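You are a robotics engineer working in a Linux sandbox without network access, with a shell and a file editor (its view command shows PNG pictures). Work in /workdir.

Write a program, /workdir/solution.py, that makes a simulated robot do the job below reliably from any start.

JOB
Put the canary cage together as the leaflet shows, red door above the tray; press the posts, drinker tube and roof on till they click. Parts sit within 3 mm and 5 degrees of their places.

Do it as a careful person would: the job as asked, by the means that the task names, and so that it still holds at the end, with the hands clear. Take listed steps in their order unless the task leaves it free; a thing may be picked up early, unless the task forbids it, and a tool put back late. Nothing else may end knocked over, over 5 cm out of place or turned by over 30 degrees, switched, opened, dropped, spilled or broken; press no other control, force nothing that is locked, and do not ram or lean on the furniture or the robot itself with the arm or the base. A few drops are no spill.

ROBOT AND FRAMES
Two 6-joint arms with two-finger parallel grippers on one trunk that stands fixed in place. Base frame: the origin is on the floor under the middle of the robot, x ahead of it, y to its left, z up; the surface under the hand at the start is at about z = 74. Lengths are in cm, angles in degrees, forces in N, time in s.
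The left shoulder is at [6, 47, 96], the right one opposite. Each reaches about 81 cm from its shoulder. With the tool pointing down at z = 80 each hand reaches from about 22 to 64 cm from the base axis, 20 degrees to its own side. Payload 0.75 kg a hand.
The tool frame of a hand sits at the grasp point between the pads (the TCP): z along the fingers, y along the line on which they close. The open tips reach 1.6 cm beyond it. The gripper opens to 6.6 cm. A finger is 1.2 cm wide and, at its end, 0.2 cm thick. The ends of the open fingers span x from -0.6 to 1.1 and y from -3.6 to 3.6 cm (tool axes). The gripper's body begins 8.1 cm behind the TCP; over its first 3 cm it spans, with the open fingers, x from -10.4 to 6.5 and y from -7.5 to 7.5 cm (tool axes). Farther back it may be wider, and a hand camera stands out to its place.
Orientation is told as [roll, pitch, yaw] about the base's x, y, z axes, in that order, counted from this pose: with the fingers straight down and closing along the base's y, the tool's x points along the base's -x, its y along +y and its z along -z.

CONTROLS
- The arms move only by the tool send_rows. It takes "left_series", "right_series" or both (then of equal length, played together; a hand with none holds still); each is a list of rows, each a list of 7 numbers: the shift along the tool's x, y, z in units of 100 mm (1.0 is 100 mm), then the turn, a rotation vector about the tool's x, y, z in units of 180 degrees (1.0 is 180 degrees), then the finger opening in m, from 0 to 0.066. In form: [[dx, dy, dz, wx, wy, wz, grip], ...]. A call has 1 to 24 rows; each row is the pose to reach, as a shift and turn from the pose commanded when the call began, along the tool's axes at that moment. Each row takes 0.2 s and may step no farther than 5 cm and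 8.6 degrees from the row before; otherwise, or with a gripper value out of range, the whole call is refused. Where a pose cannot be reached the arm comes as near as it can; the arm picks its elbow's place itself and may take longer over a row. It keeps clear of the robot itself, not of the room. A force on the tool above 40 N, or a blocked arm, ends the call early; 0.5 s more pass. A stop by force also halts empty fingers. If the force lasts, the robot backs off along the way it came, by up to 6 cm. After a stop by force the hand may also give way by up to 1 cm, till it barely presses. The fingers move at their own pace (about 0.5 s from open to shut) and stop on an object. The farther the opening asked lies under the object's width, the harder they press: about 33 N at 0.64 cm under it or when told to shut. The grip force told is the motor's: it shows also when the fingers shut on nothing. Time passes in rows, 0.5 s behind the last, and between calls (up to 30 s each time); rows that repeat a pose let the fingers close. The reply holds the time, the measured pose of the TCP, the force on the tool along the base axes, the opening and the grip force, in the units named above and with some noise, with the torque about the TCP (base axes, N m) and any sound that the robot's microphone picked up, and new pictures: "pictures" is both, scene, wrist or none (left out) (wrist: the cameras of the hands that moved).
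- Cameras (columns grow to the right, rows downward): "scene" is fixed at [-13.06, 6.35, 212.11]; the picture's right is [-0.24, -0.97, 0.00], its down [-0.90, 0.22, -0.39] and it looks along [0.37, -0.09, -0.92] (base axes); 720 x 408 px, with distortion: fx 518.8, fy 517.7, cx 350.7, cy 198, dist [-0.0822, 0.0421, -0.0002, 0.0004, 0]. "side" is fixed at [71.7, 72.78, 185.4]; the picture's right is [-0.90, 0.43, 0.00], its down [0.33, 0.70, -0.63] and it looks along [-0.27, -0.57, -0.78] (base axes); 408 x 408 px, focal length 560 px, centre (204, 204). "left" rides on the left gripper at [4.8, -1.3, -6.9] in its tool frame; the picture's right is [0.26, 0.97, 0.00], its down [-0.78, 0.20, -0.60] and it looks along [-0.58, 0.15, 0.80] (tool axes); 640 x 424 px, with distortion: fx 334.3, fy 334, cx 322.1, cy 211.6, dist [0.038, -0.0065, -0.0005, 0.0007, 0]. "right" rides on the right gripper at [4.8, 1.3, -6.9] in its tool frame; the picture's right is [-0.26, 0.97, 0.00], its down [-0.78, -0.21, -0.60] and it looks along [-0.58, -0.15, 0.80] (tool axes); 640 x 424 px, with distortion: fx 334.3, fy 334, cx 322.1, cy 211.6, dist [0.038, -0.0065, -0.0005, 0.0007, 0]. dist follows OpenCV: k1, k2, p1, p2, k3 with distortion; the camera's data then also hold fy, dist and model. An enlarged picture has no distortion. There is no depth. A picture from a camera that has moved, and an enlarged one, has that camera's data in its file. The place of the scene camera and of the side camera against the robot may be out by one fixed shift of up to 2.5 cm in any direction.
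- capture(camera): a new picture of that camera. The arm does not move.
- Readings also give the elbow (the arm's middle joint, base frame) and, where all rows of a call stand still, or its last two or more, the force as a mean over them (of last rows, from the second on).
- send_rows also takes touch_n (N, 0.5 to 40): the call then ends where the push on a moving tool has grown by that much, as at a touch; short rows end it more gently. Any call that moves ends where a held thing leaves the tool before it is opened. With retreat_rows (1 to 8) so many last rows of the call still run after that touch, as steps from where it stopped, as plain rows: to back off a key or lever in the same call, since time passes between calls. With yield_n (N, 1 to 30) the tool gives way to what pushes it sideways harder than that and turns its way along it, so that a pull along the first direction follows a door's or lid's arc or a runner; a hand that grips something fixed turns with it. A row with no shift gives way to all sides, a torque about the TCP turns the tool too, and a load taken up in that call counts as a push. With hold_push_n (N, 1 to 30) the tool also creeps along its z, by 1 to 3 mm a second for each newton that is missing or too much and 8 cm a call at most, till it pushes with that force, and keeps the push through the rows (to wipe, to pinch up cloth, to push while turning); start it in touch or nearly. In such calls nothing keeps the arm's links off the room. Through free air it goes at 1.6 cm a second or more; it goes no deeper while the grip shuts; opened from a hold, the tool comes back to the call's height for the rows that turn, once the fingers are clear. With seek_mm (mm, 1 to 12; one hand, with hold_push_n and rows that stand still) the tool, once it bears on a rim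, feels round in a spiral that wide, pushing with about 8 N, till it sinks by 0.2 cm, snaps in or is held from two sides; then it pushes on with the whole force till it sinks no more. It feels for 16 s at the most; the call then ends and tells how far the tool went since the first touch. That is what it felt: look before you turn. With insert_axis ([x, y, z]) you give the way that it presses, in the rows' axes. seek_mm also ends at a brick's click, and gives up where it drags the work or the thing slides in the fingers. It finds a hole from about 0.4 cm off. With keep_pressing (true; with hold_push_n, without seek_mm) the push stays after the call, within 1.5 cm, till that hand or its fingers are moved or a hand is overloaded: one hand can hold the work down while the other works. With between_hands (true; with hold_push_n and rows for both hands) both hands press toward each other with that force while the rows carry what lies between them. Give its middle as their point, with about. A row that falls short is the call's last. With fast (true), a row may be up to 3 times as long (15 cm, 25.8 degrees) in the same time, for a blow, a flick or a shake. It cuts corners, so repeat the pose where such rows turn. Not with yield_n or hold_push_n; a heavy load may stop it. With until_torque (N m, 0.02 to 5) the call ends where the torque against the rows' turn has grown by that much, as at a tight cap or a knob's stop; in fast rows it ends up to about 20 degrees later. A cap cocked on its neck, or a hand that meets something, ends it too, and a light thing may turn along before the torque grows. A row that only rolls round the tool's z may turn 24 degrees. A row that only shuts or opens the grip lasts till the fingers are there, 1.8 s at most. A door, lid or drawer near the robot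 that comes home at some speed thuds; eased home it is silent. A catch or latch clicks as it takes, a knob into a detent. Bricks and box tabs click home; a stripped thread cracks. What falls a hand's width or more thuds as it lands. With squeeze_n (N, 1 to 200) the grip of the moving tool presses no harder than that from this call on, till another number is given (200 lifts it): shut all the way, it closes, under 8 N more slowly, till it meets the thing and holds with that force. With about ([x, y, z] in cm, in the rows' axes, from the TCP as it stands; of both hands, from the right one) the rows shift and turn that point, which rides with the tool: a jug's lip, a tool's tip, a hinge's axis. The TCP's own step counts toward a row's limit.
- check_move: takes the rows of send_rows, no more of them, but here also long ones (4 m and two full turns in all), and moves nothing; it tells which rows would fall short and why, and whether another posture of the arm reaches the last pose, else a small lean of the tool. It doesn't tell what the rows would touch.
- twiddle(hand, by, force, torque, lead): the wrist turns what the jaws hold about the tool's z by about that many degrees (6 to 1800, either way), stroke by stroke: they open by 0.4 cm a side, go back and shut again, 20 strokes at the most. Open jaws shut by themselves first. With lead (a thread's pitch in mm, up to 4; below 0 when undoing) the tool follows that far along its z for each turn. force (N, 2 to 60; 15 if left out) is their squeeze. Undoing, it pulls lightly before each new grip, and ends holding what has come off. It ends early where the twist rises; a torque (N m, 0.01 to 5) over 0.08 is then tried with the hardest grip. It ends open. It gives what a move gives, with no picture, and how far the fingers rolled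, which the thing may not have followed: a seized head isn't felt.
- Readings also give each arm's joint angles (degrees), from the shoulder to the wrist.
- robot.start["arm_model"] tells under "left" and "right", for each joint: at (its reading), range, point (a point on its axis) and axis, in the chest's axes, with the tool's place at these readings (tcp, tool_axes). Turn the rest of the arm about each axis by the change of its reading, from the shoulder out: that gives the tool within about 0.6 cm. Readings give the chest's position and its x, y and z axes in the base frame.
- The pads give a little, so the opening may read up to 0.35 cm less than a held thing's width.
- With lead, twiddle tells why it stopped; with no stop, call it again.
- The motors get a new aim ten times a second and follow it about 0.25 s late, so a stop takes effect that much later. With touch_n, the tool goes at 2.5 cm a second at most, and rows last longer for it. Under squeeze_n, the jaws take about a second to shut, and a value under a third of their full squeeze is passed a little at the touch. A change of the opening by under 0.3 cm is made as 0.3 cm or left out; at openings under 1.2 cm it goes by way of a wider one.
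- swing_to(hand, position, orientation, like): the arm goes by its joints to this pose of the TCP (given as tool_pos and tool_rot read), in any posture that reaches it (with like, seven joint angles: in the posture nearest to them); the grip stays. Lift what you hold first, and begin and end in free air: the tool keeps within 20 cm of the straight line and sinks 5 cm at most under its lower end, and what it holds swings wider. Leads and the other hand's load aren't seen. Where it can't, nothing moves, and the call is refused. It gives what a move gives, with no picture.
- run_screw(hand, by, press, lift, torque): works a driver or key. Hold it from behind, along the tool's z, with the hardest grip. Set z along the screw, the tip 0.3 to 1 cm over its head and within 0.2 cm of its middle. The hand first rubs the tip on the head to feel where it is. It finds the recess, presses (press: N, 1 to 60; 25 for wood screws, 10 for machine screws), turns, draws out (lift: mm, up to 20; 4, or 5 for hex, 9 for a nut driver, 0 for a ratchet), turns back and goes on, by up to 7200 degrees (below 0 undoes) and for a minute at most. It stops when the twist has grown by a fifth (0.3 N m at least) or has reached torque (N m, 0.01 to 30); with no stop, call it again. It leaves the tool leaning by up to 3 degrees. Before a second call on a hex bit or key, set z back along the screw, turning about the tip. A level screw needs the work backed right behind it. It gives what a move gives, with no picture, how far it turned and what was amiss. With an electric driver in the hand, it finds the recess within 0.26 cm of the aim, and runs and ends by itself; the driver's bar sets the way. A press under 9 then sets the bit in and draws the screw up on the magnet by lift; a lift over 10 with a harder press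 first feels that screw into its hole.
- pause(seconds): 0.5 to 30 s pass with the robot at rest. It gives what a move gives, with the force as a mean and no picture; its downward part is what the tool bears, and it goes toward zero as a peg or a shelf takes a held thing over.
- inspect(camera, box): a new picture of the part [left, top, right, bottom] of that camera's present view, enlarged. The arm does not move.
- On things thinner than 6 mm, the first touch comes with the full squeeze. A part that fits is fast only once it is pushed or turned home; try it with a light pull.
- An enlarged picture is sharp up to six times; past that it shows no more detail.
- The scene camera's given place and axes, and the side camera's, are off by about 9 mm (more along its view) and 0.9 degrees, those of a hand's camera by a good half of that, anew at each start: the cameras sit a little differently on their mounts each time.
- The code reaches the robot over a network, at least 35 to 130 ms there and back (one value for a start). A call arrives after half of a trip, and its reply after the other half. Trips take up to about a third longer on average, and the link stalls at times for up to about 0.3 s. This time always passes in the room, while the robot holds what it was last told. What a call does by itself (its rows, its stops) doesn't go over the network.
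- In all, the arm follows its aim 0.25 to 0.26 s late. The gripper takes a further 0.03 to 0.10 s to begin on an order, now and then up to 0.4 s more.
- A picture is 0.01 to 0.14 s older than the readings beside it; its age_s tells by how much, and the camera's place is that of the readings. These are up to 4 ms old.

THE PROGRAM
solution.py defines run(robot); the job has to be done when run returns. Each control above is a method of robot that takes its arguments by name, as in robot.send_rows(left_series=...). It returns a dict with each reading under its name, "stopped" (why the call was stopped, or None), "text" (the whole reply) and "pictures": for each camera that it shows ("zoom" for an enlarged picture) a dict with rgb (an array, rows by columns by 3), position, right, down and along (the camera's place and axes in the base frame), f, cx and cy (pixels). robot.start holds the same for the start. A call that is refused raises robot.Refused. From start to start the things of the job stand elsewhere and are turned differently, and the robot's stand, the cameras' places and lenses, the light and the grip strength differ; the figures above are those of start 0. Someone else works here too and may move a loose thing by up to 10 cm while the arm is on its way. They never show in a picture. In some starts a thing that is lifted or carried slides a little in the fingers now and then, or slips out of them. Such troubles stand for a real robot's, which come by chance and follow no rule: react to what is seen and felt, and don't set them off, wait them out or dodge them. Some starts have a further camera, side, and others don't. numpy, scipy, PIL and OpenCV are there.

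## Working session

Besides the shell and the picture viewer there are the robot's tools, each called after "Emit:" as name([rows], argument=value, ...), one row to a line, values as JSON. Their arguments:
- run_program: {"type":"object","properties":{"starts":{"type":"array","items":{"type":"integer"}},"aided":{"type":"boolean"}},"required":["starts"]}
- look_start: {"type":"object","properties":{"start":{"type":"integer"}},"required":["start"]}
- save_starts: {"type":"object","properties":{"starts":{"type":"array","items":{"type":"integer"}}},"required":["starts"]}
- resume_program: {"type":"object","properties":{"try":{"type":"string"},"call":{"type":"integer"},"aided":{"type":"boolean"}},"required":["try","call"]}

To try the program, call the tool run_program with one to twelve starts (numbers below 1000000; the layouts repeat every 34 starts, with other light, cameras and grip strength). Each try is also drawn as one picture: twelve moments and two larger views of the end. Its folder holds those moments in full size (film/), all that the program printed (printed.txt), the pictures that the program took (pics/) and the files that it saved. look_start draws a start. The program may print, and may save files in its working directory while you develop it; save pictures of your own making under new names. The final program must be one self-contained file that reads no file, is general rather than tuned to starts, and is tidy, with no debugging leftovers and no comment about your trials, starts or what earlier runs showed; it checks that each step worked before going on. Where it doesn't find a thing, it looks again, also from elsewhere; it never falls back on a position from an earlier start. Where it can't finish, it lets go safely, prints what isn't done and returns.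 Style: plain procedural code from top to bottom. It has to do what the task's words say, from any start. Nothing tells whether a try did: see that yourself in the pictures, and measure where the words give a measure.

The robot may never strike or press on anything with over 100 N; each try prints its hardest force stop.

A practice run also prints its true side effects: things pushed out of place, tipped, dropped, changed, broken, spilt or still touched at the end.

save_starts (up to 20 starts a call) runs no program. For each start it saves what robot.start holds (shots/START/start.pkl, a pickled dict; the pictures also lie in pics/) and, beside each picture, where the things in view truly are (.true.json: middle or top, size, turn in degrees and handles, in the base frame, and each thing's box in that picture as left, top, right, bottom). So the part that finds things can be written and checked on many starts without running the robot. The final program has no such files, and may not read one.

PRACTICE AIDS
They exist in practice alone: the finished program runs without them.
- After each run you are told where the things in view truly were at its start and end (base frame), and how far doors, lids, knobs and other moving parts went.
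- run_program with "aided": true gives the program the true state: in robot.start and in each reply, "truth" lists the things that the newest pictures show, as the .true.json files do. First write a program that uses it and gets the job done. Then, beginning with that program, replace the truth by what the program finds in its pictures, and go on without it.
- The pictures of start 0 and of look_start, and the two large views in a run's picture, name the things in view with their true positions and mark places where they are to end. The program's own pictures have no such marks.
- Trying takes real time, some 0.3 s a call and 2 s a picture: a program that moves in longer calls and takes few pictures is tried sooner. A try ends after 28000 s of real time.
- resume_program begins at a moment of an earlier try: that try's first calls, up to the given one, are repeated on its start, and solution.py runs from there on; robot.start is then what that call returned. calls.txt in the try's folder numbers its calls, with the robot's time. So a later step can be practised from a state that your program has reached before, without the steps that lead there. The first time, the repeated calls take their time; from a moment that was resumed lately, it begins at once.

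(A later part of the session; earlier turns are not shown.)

Emit:
run_program(starts=[0,1,2,3,4,5,6,7,8,9,10,11], aided=true)

```text
start 0: the program ran to its end; ended at 9 s after 9 calls; force stops 0; side effects: none; picture: runs/014_start0/film.png
truly, at the start (base frame, cm): cage base middle [38.9, -5.4, 76.3], turned 86.0 degrees; dirt tray middle [23.8, 27.4, 75.0], turned -90.0 degrees; floor grille middle [21.3, -28.2, 75.1], turned -90.0 degrees; door panel middle [43.3, 25.3, 81.5], turned -91.0 degrees; clip panel middle [46.4, 25.2, 81.5], turned 89.0 degrees; end panel middle [37.8, 32.6, 81.5], turned -91.0 degrees; end panel middle [37.4, 18.2, 81.5], turned -91.0 degrees; perch middle [33.9, -29.2, 75.8], turned 5.0 degrees; perch middle [37.5, -28.9, 75.8], turned 5.0 degrees; cuttlebone middle [48.9, -22.0, 77.5], turned -25.0 degrees; seed feeder middle [40.3, -56.2, 76.0], turned -137.0 degrees; seed feeder middle [31.6, -53.0, 76.0], turned 52.0 degrees; drinker foot middle [25.9, -14.4, 76.1], turned 95.0 degrees; corner post middle [53.7, 4.4, 83.0], turned -82.0 degrees; corner post middle [54.4, -0.6, 83.0], turned -82.0 degrees; corner post middle [55.1, -5.5, 83.0], turned -82.0 degrees
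truly, at the end (base frame, cm): cage base middle [38.9, -5.4, 76.3], turned 86.0 degrees; dirt tray middle [23.8, 27.4, 75.0], turned -90.0 degrees; floor grille middle [21.3, -28.2, 75.1], turned -90.0 degrees; door panel middle [43.3, 25.3, 81.5], turned -91.0 degrees; clip panel middle [46.4, 25.2, 81.5], turned 89.0 degrees; end panel middle [37.8, 32.6, 81.5], turned -91.0 degrees; end panel middle [37.4, 18.2, 81.5], turned -91.0 degrees; perch middle [33.9, -29.2, 75.8], turned 5.0 degrees; perch middle [37.5, -28.9, 75.8], turned 5.0 degrees; cuttlebone middle [48.9, -22.0, 77.5], turned -25.0 degrees; seed feeder middle [40.3, -56.2, 76.0], turned -137.0 degrees; seed feeder middle [31.6, -53.0, 76.0], turned 52.0 degrees; drinker foot middle [25.9, -14.4, 76.1], turned 95.0 degrees; corner post middle [53.7, 4.4, 83.0], turned -82.0 degrees; corner post middle [54.4, -0.6, 83.0], turned -82.0 degrees; corner post middle [55.1, -5.5, 83.0], turned -82.0 degrees

start 1: the program ran to its end; ended at 9 s after 9 calls; force stops 0; side effects: none; picture: runs/014_start1/film.png
truly, at the start (base frame, cm): cage base middle [45.5, -13.0, 76.3], turned -94.0 degrees; dirt tray middle [34.9, 25.3, 75.0], turned -102.0 degrees; floor grille middle [29.3, -32.1, 75.1], turned -87.0 degrees; door panel middle [58.8, 19.4, 81.5], turned -107.0 degrees; clip panel middle [61.7, 18.5, 81.5], turned 73.0 degrees; end panel middle [55.4, 28.0, 81.5], turned -107.0 degrees; end panel middle [51.2, 14.2, 81.5], turned -107.0 degrees; perch middle [37.9, -34.0, 75.8], turned 0.0 degrees; perch middle [41.5, -34.0, 75.8], turned 0.0 degrees; cuttlebone middle [26.8, -54.9, 77.5], turned -144.0 degrees; seed feeder middle [25.0, -48.7, 76.0], turned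 -63.0 degrees; seed feeder middle [41.8, -57.6, 76.0], turned 11.0 degrees; drinker foot middle [32.1, -10.7, 76.1], turned -178.0 degrees; corner post middle [60.0, -1.4, 83.0], turned -98.0 degrees; corner post middle [59.3, -6.4, 83.0], turned -98.0 degrees; corner post middle [58.6, -11.3, 83.0], turned -98.0 degrees
truly, at the end (base frame, cm): cage base middle [45.5, -13.0, 76.3], turned -94.0 degrees; dirt tray middle [34.9, 25.3, 75.0], turned -102.0 degrees; floor grille middle [29.3, -32.1, 75.1], turned -87.0 degrees; door panel middle [58.8, 19.4, 81.5], turned -107.0 degrees; clip panel middle [61.7, 18.5, 81.5], turned 73.0 degrees; end panel middle [55.4, 28.0, 81.5], turned -107.0 degrees; end panel middle [51.2, 14.2, 81.5], turned -107.0 degrees; perch middle [37.9, -34.0, 75.8], turned 0.0 degrees; perch middle [41.5, -34.0, 75.8], turned 0.0 degrees; cuttlebone middle [26.8, -54.9, 77.5], turned -144.0 degrees; seed feeder middle [25.0, -48.7, 76.0], turned -63.0 degrees; seed feeder middle [41.8, -57.6, 76.0], turned 11.0 degrees; drinker foot middle [32.1, -10.7, 76.1], turned -178.0 degrees; corner post middle [60.0, -1.4, 83.0], turned -98.0 degrees; corner post middle [59.3, -6.4, 83.0], turned -98.0 degrees; corner post middle [58.6, -11.3, 83.0], turned -98.0 degrees

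start 2: the program ran to its end; ended at 9 s after 9 calls; force stops 0; side effects: none; picture: runs/014_start2/film.png
truly, at the start (base frame, cm): cage base middle [43.9, -6.4, 76.3], turned 95.0 degrees; dirt tray middle [38.9, 21.3, 75.0], turned -98.0 degrees; floor grille middle [28.1, -40.6, 75.1], turned -88.0 degrees; door panel middle [61.9, 21.7, 81.5], turned -86.0 degrees; clip panel middle [65.0, 21.9, 81.5], turned 94.0 degrees; end panel middle [55.7, 28.5, 81.5], turned -86.0 degrees; end panel middle [56.7, 14.1, 81.5], turned -86.0 degrees; perch middle [37.9, -35.3, 75.8], turned 3.0 degrees; perch middle [41.5, -35.1, 75.8], turned 3.0 degrees; cuttlebone middle [40.7, -23.9, 77.5], turned 125.0 degrees; seed feeder middle [30.0, -55.0, 76.0], turned -19.0 degrees; seed feeder middle [45.4, -56.0, 76.0], turned -109.0 degrees; drinker foot middle [24.5, 1.9, 76.1], turned -27.0 degrees; corner post middle [57.4, -3.5, 83.0], turned -94.0 degrees; corner post middle [57.0, -8.5, 83.0], turned -94.0 degrees; corner post middle [56.6, -13.5, 83.0], turned -94.0 degrees
truly, at the end (base frame, cm): cage base middle [43.9, -6.4, 76.3], turned 95.0 degrees; dirt tray middle [38.9, 21.3, 75.0], turned -98.0 degrees; floor grille middle [28.1, -40.6, 75.1], turned -88.0 degrees; door panel middle [61.9, 21.7, 81.5], turned -86.0 degrees; clip panel middle [65.0, 21.9, 81.5], turned 94.0 degrees; end panel middle [55.7, 28.5, 81.5], turned -86.0 degrees; end panel middle [56.7, 14.1, 81.5], turned -86.0 degrees; perch middle [37.9, -35.3, 75.8], turned 3.0 degrees; perch middle [41.5, -35.1, 75.8], turned 3.0 degrees; cuttlebone middle [40.7, -23.9, 77.5], turned 125.0 degrees; seed feeder middle [30.0, -55.0, 76.0], turned -19.0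 degrees; seed feeder middle [45.4, -56.0, 76.0], turned -109.0 degrees; drinker foot middle [24.5, 1.9, 76.1], turned -27.0 degrees; corner post middle [57.4, -3.5, 83.0], turned -94.0 degrees; corner post middle [57.0, -8.5, 83.0], turned -94.0 degrees; corner post middle [56.6, -13.5, 83.0], turned -94.0 degrees

start 3: the program ran to its end; ended at 8 s after 9 calls; force stops 0; side effects: none; picture: runs/014_start3/film.png
truly, at the start (base frame, cm): cage base middle [40.8, -7.1, 76.3], turned 83.0 degrees; dirt tray middle [25.0, 21.1, 75.0], turned -92.0 degrees; floor grille middle [22.9, -21.9, 75.1], turned -84.0 degrees; door panel middle [52.4, 24.6, 81.5], turned -66.0 degrees; clip panel middle [55.2, 25.9, 81.5], turned 114.0 degrees; end panel middle [44.2, 28.8, 81.5], turned -66.0 degrees; end panel middle [50.1, 15.7, 81.5], turned -66.0 degrees; perch middle [32.0, -31.8, 75.8], turned 2.0 degrees; perch middle [35.6, -31.7, 75.8], turned 2.0 degrees; cuttlebone middle [42.6, -51.2, 77.5], turned -85.0 degrees; seed feeder middle [24.4, -39.4, 76.0], turned 25.0 degrees; seed feeder middle [25.0, -56.2, 76.0], turned -96.0 degrees; drinker foot middle [24.3, -2.8, 76.1], turned -14.0 degrees; corner post middle [56.3, 1.1, 83.0], turned -96.0 degrees; corner post middle [55.8, -3.9, 83.0], turned -96.0 degrees; corner post middle [55.3, -8.9, 83.0], turned -96.0 degrees
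truly, at the end (base frame, cm): cage base middle [40.8, -7.1, 76.3], turned 83.0 degrees; dirt tray middle [25.0, 21.1, 75.0], turned -92.0 degrees; floor grille middle [22.9, -21.9, 75.1], turned -84.0 degrees; door panel middle [52.4, 24.6, 81.5], turned -66.0 degrees; clip panel middle [55.2, 25.9, 81.5], turned 114.0 degrees; end panel middle [44.2, 28.8, 81.5], turned -66.0 degrees; end panel middle [50.1, 15.7, 81.5], turned -66.0 degrees; perch middle [32.0, -31.8, 75.8], turned 2.0 degrees; perch middle [35.6, -31.7, 75.8], turned 2.0 degrees; cuttlebone middle [42.6, -51.2, 77.5], turned -85.0 degrees; seed feeder middle [24.4, -39.4, 76.0], turned 25.0 degrees; seed feeder middle [25.0, -56.2, 76.0], turned -96.0 degrees; drinker foot middle [24.3, -2.8, 76.1], turned -14.0 degrees; corner post middle [56.3, 1.1, 83.0], turned -96.0 degrees; corner post middle [55.8, -3.9, 83.0], turned -96.0 degrees; corner post middle [55.3, -8.9, 83.0], turned -96.0 degrees

start 4: the program ran to its end; ended at 8 s after 9 calls; force stops 0; side effects: none; picture: runs/014_start4/film.png
truly, at the start (base frame, cm): cage base middle [47.1, 2.5, 76.3], turned -172.0 degrees; dirt tray middle [35.9, 27.7, 75.0], turned -97.0 degrees; floor grille middle [34.0, -26.7, 75.1], turned -89.0 degrees; door panel middle [55.4, 32.6, 81.5], turned -96.0 degrees; clip panel middle [58.5, 32.3, 81.5], turned 84.0 degrees; end panel middle [50.4, 40.3, 81.5], turned -96.0 degrees; end panel middle [49.0, 26.0, 81.5], turned -96.0 degrees; perch middle [42.5, -21.2, 75.8], turned 2.0 degrees; perch middle [46.1, -21.0, 75.8], turned 2.0 degrees; cuttlebone middle [41.9, -44.0, 77.5], turned -170.0 degrees; seed feeder middle [44.0, -52.5, 76.0], turned -104.0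 degrees; seed feeder middle [45.2, -38.6, 76.0], turned 9.0 degrees; drinker foot middle [30.5, -12.0, 76.1], turned -68.0 degrees; corner post middle [64.5, 3.0, 83.0], turned -81.0 degrees; corner post middle [65.3, -2.0, 83.0], turned -81.0 degrees; corner post middle [66.1, -6.9, 83.0], turned -81.0 degrees
truly, at the end (base frame, cm): cage base middle [47.1, 2.5, 76.3], turned -172.0 degrees; dirt tray middle [35.9, 27.7, 75.0], turned -97.0 degrees; floor grille middle [34.0, -26.7, 75.1], turned -89.0 degrees; door panel middle [55.4, 32.6, 81.5], turned -96.0 degrees; clip panel middle [58.5, 32.3, 81.5], turned 84.0 degrees; end panel middle [50.4, 40.3, 81.5], turned -96.0 degrees; end panel middle [49.0, 26.0, 81.5], turned -96.0 degrees; perch middle [42.5, -21.2, 75.8], turned 2.0 degrees; perch middle [46.1, -21.0, 75.8], turned 2.0 degrees; cuttlebone middle [41.9, -44.0, 77.5], turned -170.0 degrees; seed feeder middle [44.0, -52.5, 76.0], turned -104.0 degrees; seed feeder middle [45.2, -38.6, 76.0], turned 9.0 degrees; drinker foot middle [30.5, -12.0, 76.1], turned -68.0 degrees; corner post middle [64.5, 3.0, 83.0], turned -81.0 degrees; corner post middle [65.3, -2.0, 83.0], turned -81.0 degrees; corner post middle [66.1, -6.9, 83.0], turned -81.0 degrees

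start 5: the program ran to its end; ended at 8 s after 9 calls; force stops 0; side effects: none; picture: runs/014_start5/film.png
truly, at the start (base frame, cm): cage base middle [45.2, -2.8, 76.3], turned -94.0 degrees; dirt tray middle [33.7, 36.3, 75.0], turned -92.0 degrees; floor grille middle [28.3, -27.0, 75.1], turned -90.0 degrees; door panel middle [54.3, 27.7, 81.5], turned -101.0 degrees; clip panel middle [57.3, 27.2, 81.5], turned 79.0 degrees; end panel middle [49.9, 35.9, 81.5], turned -101.0 degrees; end panel middle [47.3, 21.7, 81.5], turned -101.0 degrees; perch middle [37.7, -23.5, 75.8], turned 0.0 degrees; perch middle [41.3, -23.5, 75.8], turned 0.0 degrees; cuttlebone middle [28.3, 3.0, 77.5], turned 16.0 degrees; seed feeder middle [41.4, -54.9, 76.0], turned -54.0 degrees; seed feeder middle [28.5, -44.1, 76.0], turned 86.0 degrees; drinker foot middle [34.8, 20.0, 76.1], turned 99.0 degrees; corner post middle [61.0, 3.5, 83.0], turned -99.0 degrees; corner post middle [60.2, -1.4, 83.0], turned -99.0 degrees; corner post middle [59.4, -6.3, 83.0], turned -99.0 degrees
truly, at the end (base frame, cm): cage base middle [45.2, -2.8, 76.3], turned -94.0 degrees; dirt tray middle [33.7, 36.3, 75.0], turned -92.0 degrees; floor grille middle [28.3, -27.0, 75.1], turned -90.0 degrees; door panel middle [54.3, 27.7, 81.5], turned -101.0 degrees; clip panel middle [57.3, 27.2, 81.5], turned 79.0 degrees; end panel middle [49.9, 35.9, 81.5], turned -101.0 degrees; end panel middle [47.3, 21.7, 81.5], turned -101.0 degrees; perch middle [37.7, -23.5, 75.8], turned 0.0 degrees; perch middle [41.3, -23.5, 75.8], turned 0.0 degrees; cuttlebone middle [28.3, 3.0, 77.5], turned 16.0 degrees; seed feeder middle [41.4, -54.9, 76.0], turned -54.0 degrees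; seed feeder middle [28.5, -44.1, 76.0], turned 86.0 degrees; drinker foot middle [34.8, 20.0, 76.1], turned 99.0 degrees; corner post middle [61.0, 3.5, 83.0], turned -99.0 degrees; corner post middle [60.2, -1.4, 83.0], turned -99.0 degrees; corner post middle [59.4, -6.3, 83.0], turned -99.0 degrees

start 6: the program ran to its end; ended at 9 s after 9 calls; force stops 0; side effects: none; picture: runs/014_start6/film.png
truly, at the start (base frame, cm): cage base middle [45.4, -8.1, 76.3], turned -92.0 degrees; dirt tray middle [35.8, 18.7, 75.0], turned -91.0 degrees; floor grille middle [27.2, -31.8, 75.1], turned -92.0 degrees; door panel middle [60.1, 27.4, 81.5], turned -61.0 degrees; clip panel middle [62.8, 28.9, 81.5], turned 119.0 degrees; end panel middle [51.6, 30.9, 81.5], turned -61.0 degrees; end panel middle [58.5, 18.3, 81.5], turned -61.0 degrees; perch middle [37.3, -29.3, 75.8], turned 1.0 degrees; perch middle [40.9, -29.2, 75.8], turned 1.0 degrees; cuttlebone middle [44.6, -51.7, 77.5], turned 101.0 degrees; seed feeder middle [37.3, -60.0, 76.0], turned -139.0 degrees; seed feeder middle [51.2, -53.6, 76.0], turned -42.0 degrees; drinker foot middle [26.8, -0.8, 76.1], turned 55.0 degrees; corner post middle [57.6, 6.2, 83.0], turned -81.0 degrees; corner post middle [58.4, 1.3, 83.0], turned -81.0 degrees; corner post middle [59.1, -3.6, 83.0], turned -81.0 degrees
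truly, at the end (base frame, cm): cage base middle [45.4, -8.1, 76.3], turned -92.0 degrees; dirt tray middle [35.8, 18.7, 75.0], turned -91.0 degrees; floor grille middle [27.2, -31.8, 75.1], turned -92.0 degrees; door panel middle [60.1, 27.4, 81.5], turned -61.0 degrees; clip panel middle [62.8, 28.9, 81.5], turned 119.0 degrees; end panel middle [51.6, 30.9, 81.5], turned -61.0 degrees; end panel middle [58.5, 18.3, 81.5], turned -61.0 degrees; perch middle [37.3, -29.3, 75.8], turned 1.0 degrees; perch middle [40.9, -29.2, 75.8], turned 1.0 degrees; cuttlebone middle [44.6, -51.7, 77.5], turned 101.0 degrees; seed feeder middle [37.3, -60.0, 76.0], turned -139.0 degrees; seed feeder middle [51.2, -53.6, 76.0], turned -42.0 degrees; drinker foot middle [26.8, -0.8, 76.1], turned 55.0 degrees; corner post middle [57.6, 6.2, 83.0], turned -81.0 degrees; corner post middle [58.4, 1.3, 83.0], turned -81.0 degrees; corner post middle [59.1, -3.6, 83.0], turned -81.0 degrees

start 7: the program ran to its end; ended at 8 s after 9 calls; force stops 0; side effects: none; picture: runs/014_start7/film.png
truly, at the start (base frame, cm): cage base middle [45.7, -2.2, 76.3], turned -96.0 degrees; dirt tray middle [35.5, 33.8, 75.0], turned -91.0 degrees; floor grille middle [34.2, -28.1, 75.1], turned -90.0 degrees; door panel middle [54.1, 28.8, 81.5], turned -93.0 degrees; clip panel middle [57.1, 28.6, 81.5], turned 87.0 degrees; end panel middle [48.7, 36.3, 81.5], turned -93.0 degrees; end panel middle [47.9, 21.9, 81.5], turned -93.0 degrees; perch middle [42.4, -23.7, 75.8], turned 1.0 degrees; perch middle [46.0, -23.7, 75.8], turned 1.0 degrees; cuttlebone middle [51.3, -44.0, 77.5], turned 83.0 degrees; seed feeder middle [40.0, -42.8, 76.0], turned -166.0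 degrees; seed feeder middle [40.5, -55.6, 76.0], turned 35.0 degrees; drinker foot middle [31.8, 13.9, 76.1], turned -106.0 degrees; corner post middle [58.9, 10.1, 83.0], turned -82.0 degrees; corner post middle [59.6, 5.2, 83.0], turned -82.0 degrees; corner post middle [60.3, 0.2, 83.0], turned -82.0 degrees
truly, at the end (base frame, cm): cage base middle [45.7, -2.2, 76.3], turned -96.0 degrees; dirt tray middle [35.5, 33.8, 75.0], turned -91.0 degrees; floor grille middle [34.2, -28.1, 75.1], turned -90.0 degrees; door panel middle [54.1, 28.8, 81.5], turned -93.0 degrees; clip panel middle [57.1, 28.6, 81.5], turned 87.0 degrees; end panel middle [48.7, 36.3, 81.5], turned -93.0 degrees; end panel middle [47.9, 21.9, 81.5], turned -93.0 degrees; perch middle [42.4, -23.7, 75.8], turned 1.0 degrees; perch middle [46.0, -23.7, 75.8], turned 1.0 degrees; cuttlebone middle [51.3, -44.0, 77.5], turned 83.0 degrees; seed feeder middle [40.0, -42.8, 76.0], turned -166.0 degrees; seed feeder middle [40.5, -55.6, 76.0], turned 35.0 degrees; drinker foot middle [31.8, 13.9, 76.1], turned -106.0 degrees; corner post middle [58.9, 10.1, 83.0], turned -82.0 degrees; corner post middle [59.6, 5.2, 83.0], turned -82.0 degrees; corner post middle [60.3, 0.2, 83.0], turned -82.0 degrees

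start 8: the program ran to its end; ended at 9 s after 9 calls; force stops 0; side effects: none; picture: runs/014_start8/film.png
truly, at the start (base frame, cm): cage base middle [45.7, -11.7, 76.3], turned 94.0 degrees; dirt tray middle [31.5, 16.9, 75.0], turned 90.0 degrees; floor grille middle [28.5, -33.9, 75.1], turned -91.0 degrees; door panel middle [52.4, 22.6, 81.5], turned -100.0 degrees; clip panel middle [55.4, 22.0, 81.5], turned 80.0 degrees; end panel middle [48.0, 30.6, 81.5], turned -100.0 degrees; end panel middle [45.5, 16.4, 81.5], turned -100.0 degrees; perch middle [37.6, -32.6, 75.8], turned 1.0 degrees; perch middle [41.2, -32.6, 75.8], turned 1.0 degrees; cuttlebone middle [36.0, -56.0, 77.5], turned -136.0 degrees; seed feeder middle [29.9, -63.2, 76.0], turned -179.0 degrees; seed feeder middle [36.5, -49.7, 76.0], turned -90.0 degrees; drinker foot middle [30.3, -14.0, 76.1], turned -67.0 degrees; corner post middle [59.5, -1.8, 83.0], turned -85.0 degrees; corner post middle [59.9, -6.8, 83.0], turned -85.0 degrees; corner post middle [60.4, -11.7, 83.0], turned -85.0 degrees
truly, at the end (base frame, cm): cage base middle [45.7, -11.7, 76.3], turned 94.0 degrees; dirt tray middle [31.5, 16.9, 75.0], turned 90.0 degrees; floor grille middle [28.5, -33.9, 75.1], turned -91.0 degrees; door panel middle [52.4, 22.6, 81.5], turned -100.0 degrees; clip panel middle [55.4, 22.0, 81.5], turned 80.0 degrees; end panel middle [48.0, 30.6, 81.5], turned -100.0 degrees; end panel middle [45.5, 16.4, 81.5], turned -100.0 degrees; perch middle [37.6, -32.6, 75.8], turned 1.0 degrees; perch middle [41.2, -32.6, 75.8], turned 1.0 degrees; cuttlebone middle [36.0, -56.0, 77.5], turned -136.0 degrees; seed feeder middle [29.9, -63.2, 76.0], turned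 -179.0 degrees; seed feeder middle [36.5, -49.7, 76.0], turned -90.0 degrees; drinker foot middle [30.3, -14.0, 76.1], turned -67.0 degrees; corner post middle [59.5, -1.8, 83.0], turned -85.0 degrees; corner post middle [59.9, -6.8, 83.0], turned -85.0 degrees; corner post middle [60.4, -11.7, 83.0], turned -85.0 degrees

start 9: the program ran to its end; ended at 9 s after 9 calls; force stops 0; side effects: none; picture: runs/014_start9/film.png
truly, at the start (base frame, cm): cage base middle [51.3, -0.5, 76.3], turned -91.0 degrees; dirt tray middle [35.8, 27.3, 75.0], turned -104.0 degrees; floor grille middle [33.4, -22.9, 75.1], turned -86.0 degrees; door panel middle [57.1, 33.3, 81.5], turned -84.0 degrees; clip panel middle [60.2, 33.6, 81.5], turned 96.0 degrees; end panel middle [50.7, 39.9, 81.5], turned -84.0 degrees; end panel middle [52.1, 25.6, 81.5], turned -84.0 degrees; perch middle [43.5, -24.2, 75.8], turned -3.0 degrees; perch middle [47.1, -24.4, 75.8], turned -3.0 degrees; cuttlebone middle [42.9, -47.9, 77.5], turned 174.0 degrees; seed feeder middle [36.2, -38.2, 76.0], turned 101.0 degrees; seed feeder middle [52.7, -47.2, 76.0], turned -49.0 degrees; drinker foot middle [36.1, 8.4, 76.1], turned -168.0 degrees; corner post middle [65.0, 1.4, 83.0], turned -88.0 degrees; corner post middle [65.2, -3.6, 83.0], turned -88.0 degrees; corner post middle [65.4, -8.6, 83.0], turned -88.0 degrees
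truly, at the end (base frame, cm): cage base middle [51.3, -0.5, 76.3], turned -91.0 degrees; dirt tray middle [35.8, 27.3, 75.0], turned -104.0 degrees; floor grille middle [33.4, -22.9, 75.1], turned -86.0 degrees; door panel middle [57.1, 33.3, 81.5], turned -84.0 degrees; clip panel middle [60.2, 33.6, 81.5], turned 96.0 degrees; end panel middle [50.7, 39.9, 81.5], turned -84.0 degrees; end panel middle [52.1, 25.6, 81.5], turned -84.0 degrees; perch middle [43.5, -24.2, 75.8], turned -3.0 degrees; perch middle [47.1, -24.4, 75.8], turned -3.0 degrees; cuttlebone middle [42.9, -47.9, 77.5], turned 174.0 degrees; seed feeder middle [36.2, -38.2, 76.0], turned 101.0 degrees; seed feeder middle [52.7, -47.2, 76.0], turned -49.0 degrees; drinker foot middle [36.1, 8.4, 76.1], turned -168.0 degrees; corner post middle [65.0, 1.4, 83.0], turned -88.0 degrees; corner post middle [65.2, -3.6, 83.0], turned -88.0 degrees; corner post middle [65.4, -8.6, 83.0], turned -88.0 degrees

start 10: the program ran to its end; ended at 9 s after 9 calls; force stops 0; side effects: none; picture: runs/014_start10/film.png
truly, at the start (base frame, cm): cage base middle [50.8, -8.6, 76.3], turned -95.0 degrees; dirt tray middle [37.3, 17.3, 75.0], turned -86.0 degrees; floor grille middle [33.9, -33.6, 75.1], turned -91.0 degrees; door panel middle [57.0, 21.2, 81.5], turned -82.0 degrees; clip panel middle [60.0, 21.6, 81.5], turned 98.0 degrees; end panel middle [50.3, 27.5, 81.5], turned -82.0 degrees; end panel middle [52.3, 13.3, 81.5], turned -82.0 degrees; perch middle [42.5, -36.1, 75.8], turned 0.0 degrees; perch middle [46.1, -36.1, 75.8], turned 0.0 degrees; cuttlebone middle [44.3, -23.7, 77.5], turned -172.0 degrees; seed feeder middle [32.0, -50.5, 76.0], turned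 158.0 degrees; seed feeder middle [40.3, -58.2, 76.0], turned -161.0 degrees; drinker foot middle [38.4, 0.0, 76.1], turned 162.0 degrees; corner post middle [63.1, -3.3, 83.0], turned -88.0 degrees; corner post middle [63.2, -8.3, 83.0], turned -88.0 degrees; corner post middle [63.4, -13.3, 83.0], turned -88.0 degrees
truly, at the end (base frame, cm): cage base middle [50.8, -8.6, 76.3], turned -95.0 degrees; dirt tray middle [37.3, 17.3, 75.0], turned -86.0 degrees; floor grille middle [33.9, -33.6, 75.1], turned -91.0 degrees; door panel middle [57.0, 21.2, 81.5], turned -82.0 degrees; clip panel middle [60.0, 21.6, 81.5], turned 98.0 degrees; end panel middle [50.3, 27.5, 81.5], turned -82.0 degrees; end panel middle [52.3, 13.3, 81.5], turned -82.0 degrees; perch middle [42.5, -36.1, 75.8], turned 0.0 degrees; perch middle [46.1, -36.1, 75.8], turned 0.0 degrees; cuttlebone middle [44.3, -23.7, 77.5], turned -172.0 degrees; seed feeder middle [32.0, -50.5, 76.0], turned 158.0 degrees; seed feeder middle [40.3, -58.2, 76.0], turned -161.0 degrees; drinker foot middle [38.4, 0.0, 76.1], turned 162.0 degrees; corner post middle [63.1, -3.3, 83.0], turned -88.0 degrees; corner post middle [63.2, -8.3, 83.0], turned -88.0 degrees; corner post middle [63.4, -13.3, 83.0], turned -88.0 degrees

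start 11: the program ran to its end; ended at 9 s after 9 calls; force stops 0; side effects: none; picture: runs/014_start11/film.png
truly, at the start (base frame, cm): cage base middle [39.9, 0.2, 76.3], turned -5.0 degrees; dirt tray middle [32.2, 27.9, 75.0], turned -78.0 degrees; floor grille middle [29.0, -21.7, 75.1], turned -80.0 degrees; door panel middle [61.3, 34.9, 81.5], turned -96.0 degrees; clip panel middle [64.4, 34.6, 81.5], turned 84.0 degrees; end panel middle [56.4, 42.7, 81.5], turned -96.0 degrees; end panel middle [54.8, 28.4, 81.5], turned -96.0 degrees; perch middle [40.1, -18.5, 75.8], turned 0.0 degrees; perch middle [43.7, -18.6, 75.8], turned 0.0 degrees; cuttlebone middle [28.9, -40.7, 77.5], turned -167.0 degrees; seed feeder middle [47.5, -39.2, 76.0], turned 65.0 degrees; seed feeder middle [38.1, -37.3, 76.0], turned -177.0 degrees; drinker foot middle [31.9, 13.1, 76.1], turned 122.0 degrees; corner post middle [56.8, 15.9, 83.0], turned -91.0 degrees; corner post middle [56.7, 10.9, 83.0], turned -91.0 degrees; corner post middle [56.7, 5.9, 83.0], turned -91.0 degrees
truly, at the end (base frame, cm): cage base middle [39.9, 0.2, 76.3], turned -5.0 degrees; dirt tray middle [32.2, 27.9, 75.0], turned -78.0 degrees; floor grille middle [29.0, -21.7, 75.1], turned -80.0 degrees; door panel middle [61.3, 34.9, 81.5], turned -96.0 degrees; clip panel middle [64.4, 34.6, 81.5], turned 84.0 degrees; end panel middle [56.4, 42.7, 81.5], turned -96.0 degrees; end panel middle [54.8, 28.4, 81.5], turned -96.0 degrees; perch middle [40.1, -18.5, 75.8], turned 0.0 degrees; perch middle [43.7, -18.6, 75.8], turned 0.0 degrees; cuttlebone middle [28.9, -40.7, 77.5], turned -167.0 degrees; seed feeder middle [47.5, -39.2, 76.0], turned 65.0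 degrees; seed feeder middle [38.1, -37.3, 76.0], turned -177.0 degrees; drinker foot middle [31.9, 13.1, 76.1], turned 122.0 degrees; corner post middle [56.8, 15.9, 83.0], turned -91.0 degrees; corner post middle [56.7, 10.9, 83.0], turned -91.0 degrees; corner post middle [56.7, 5.9, 83.0], turned -91.0 degrees
```

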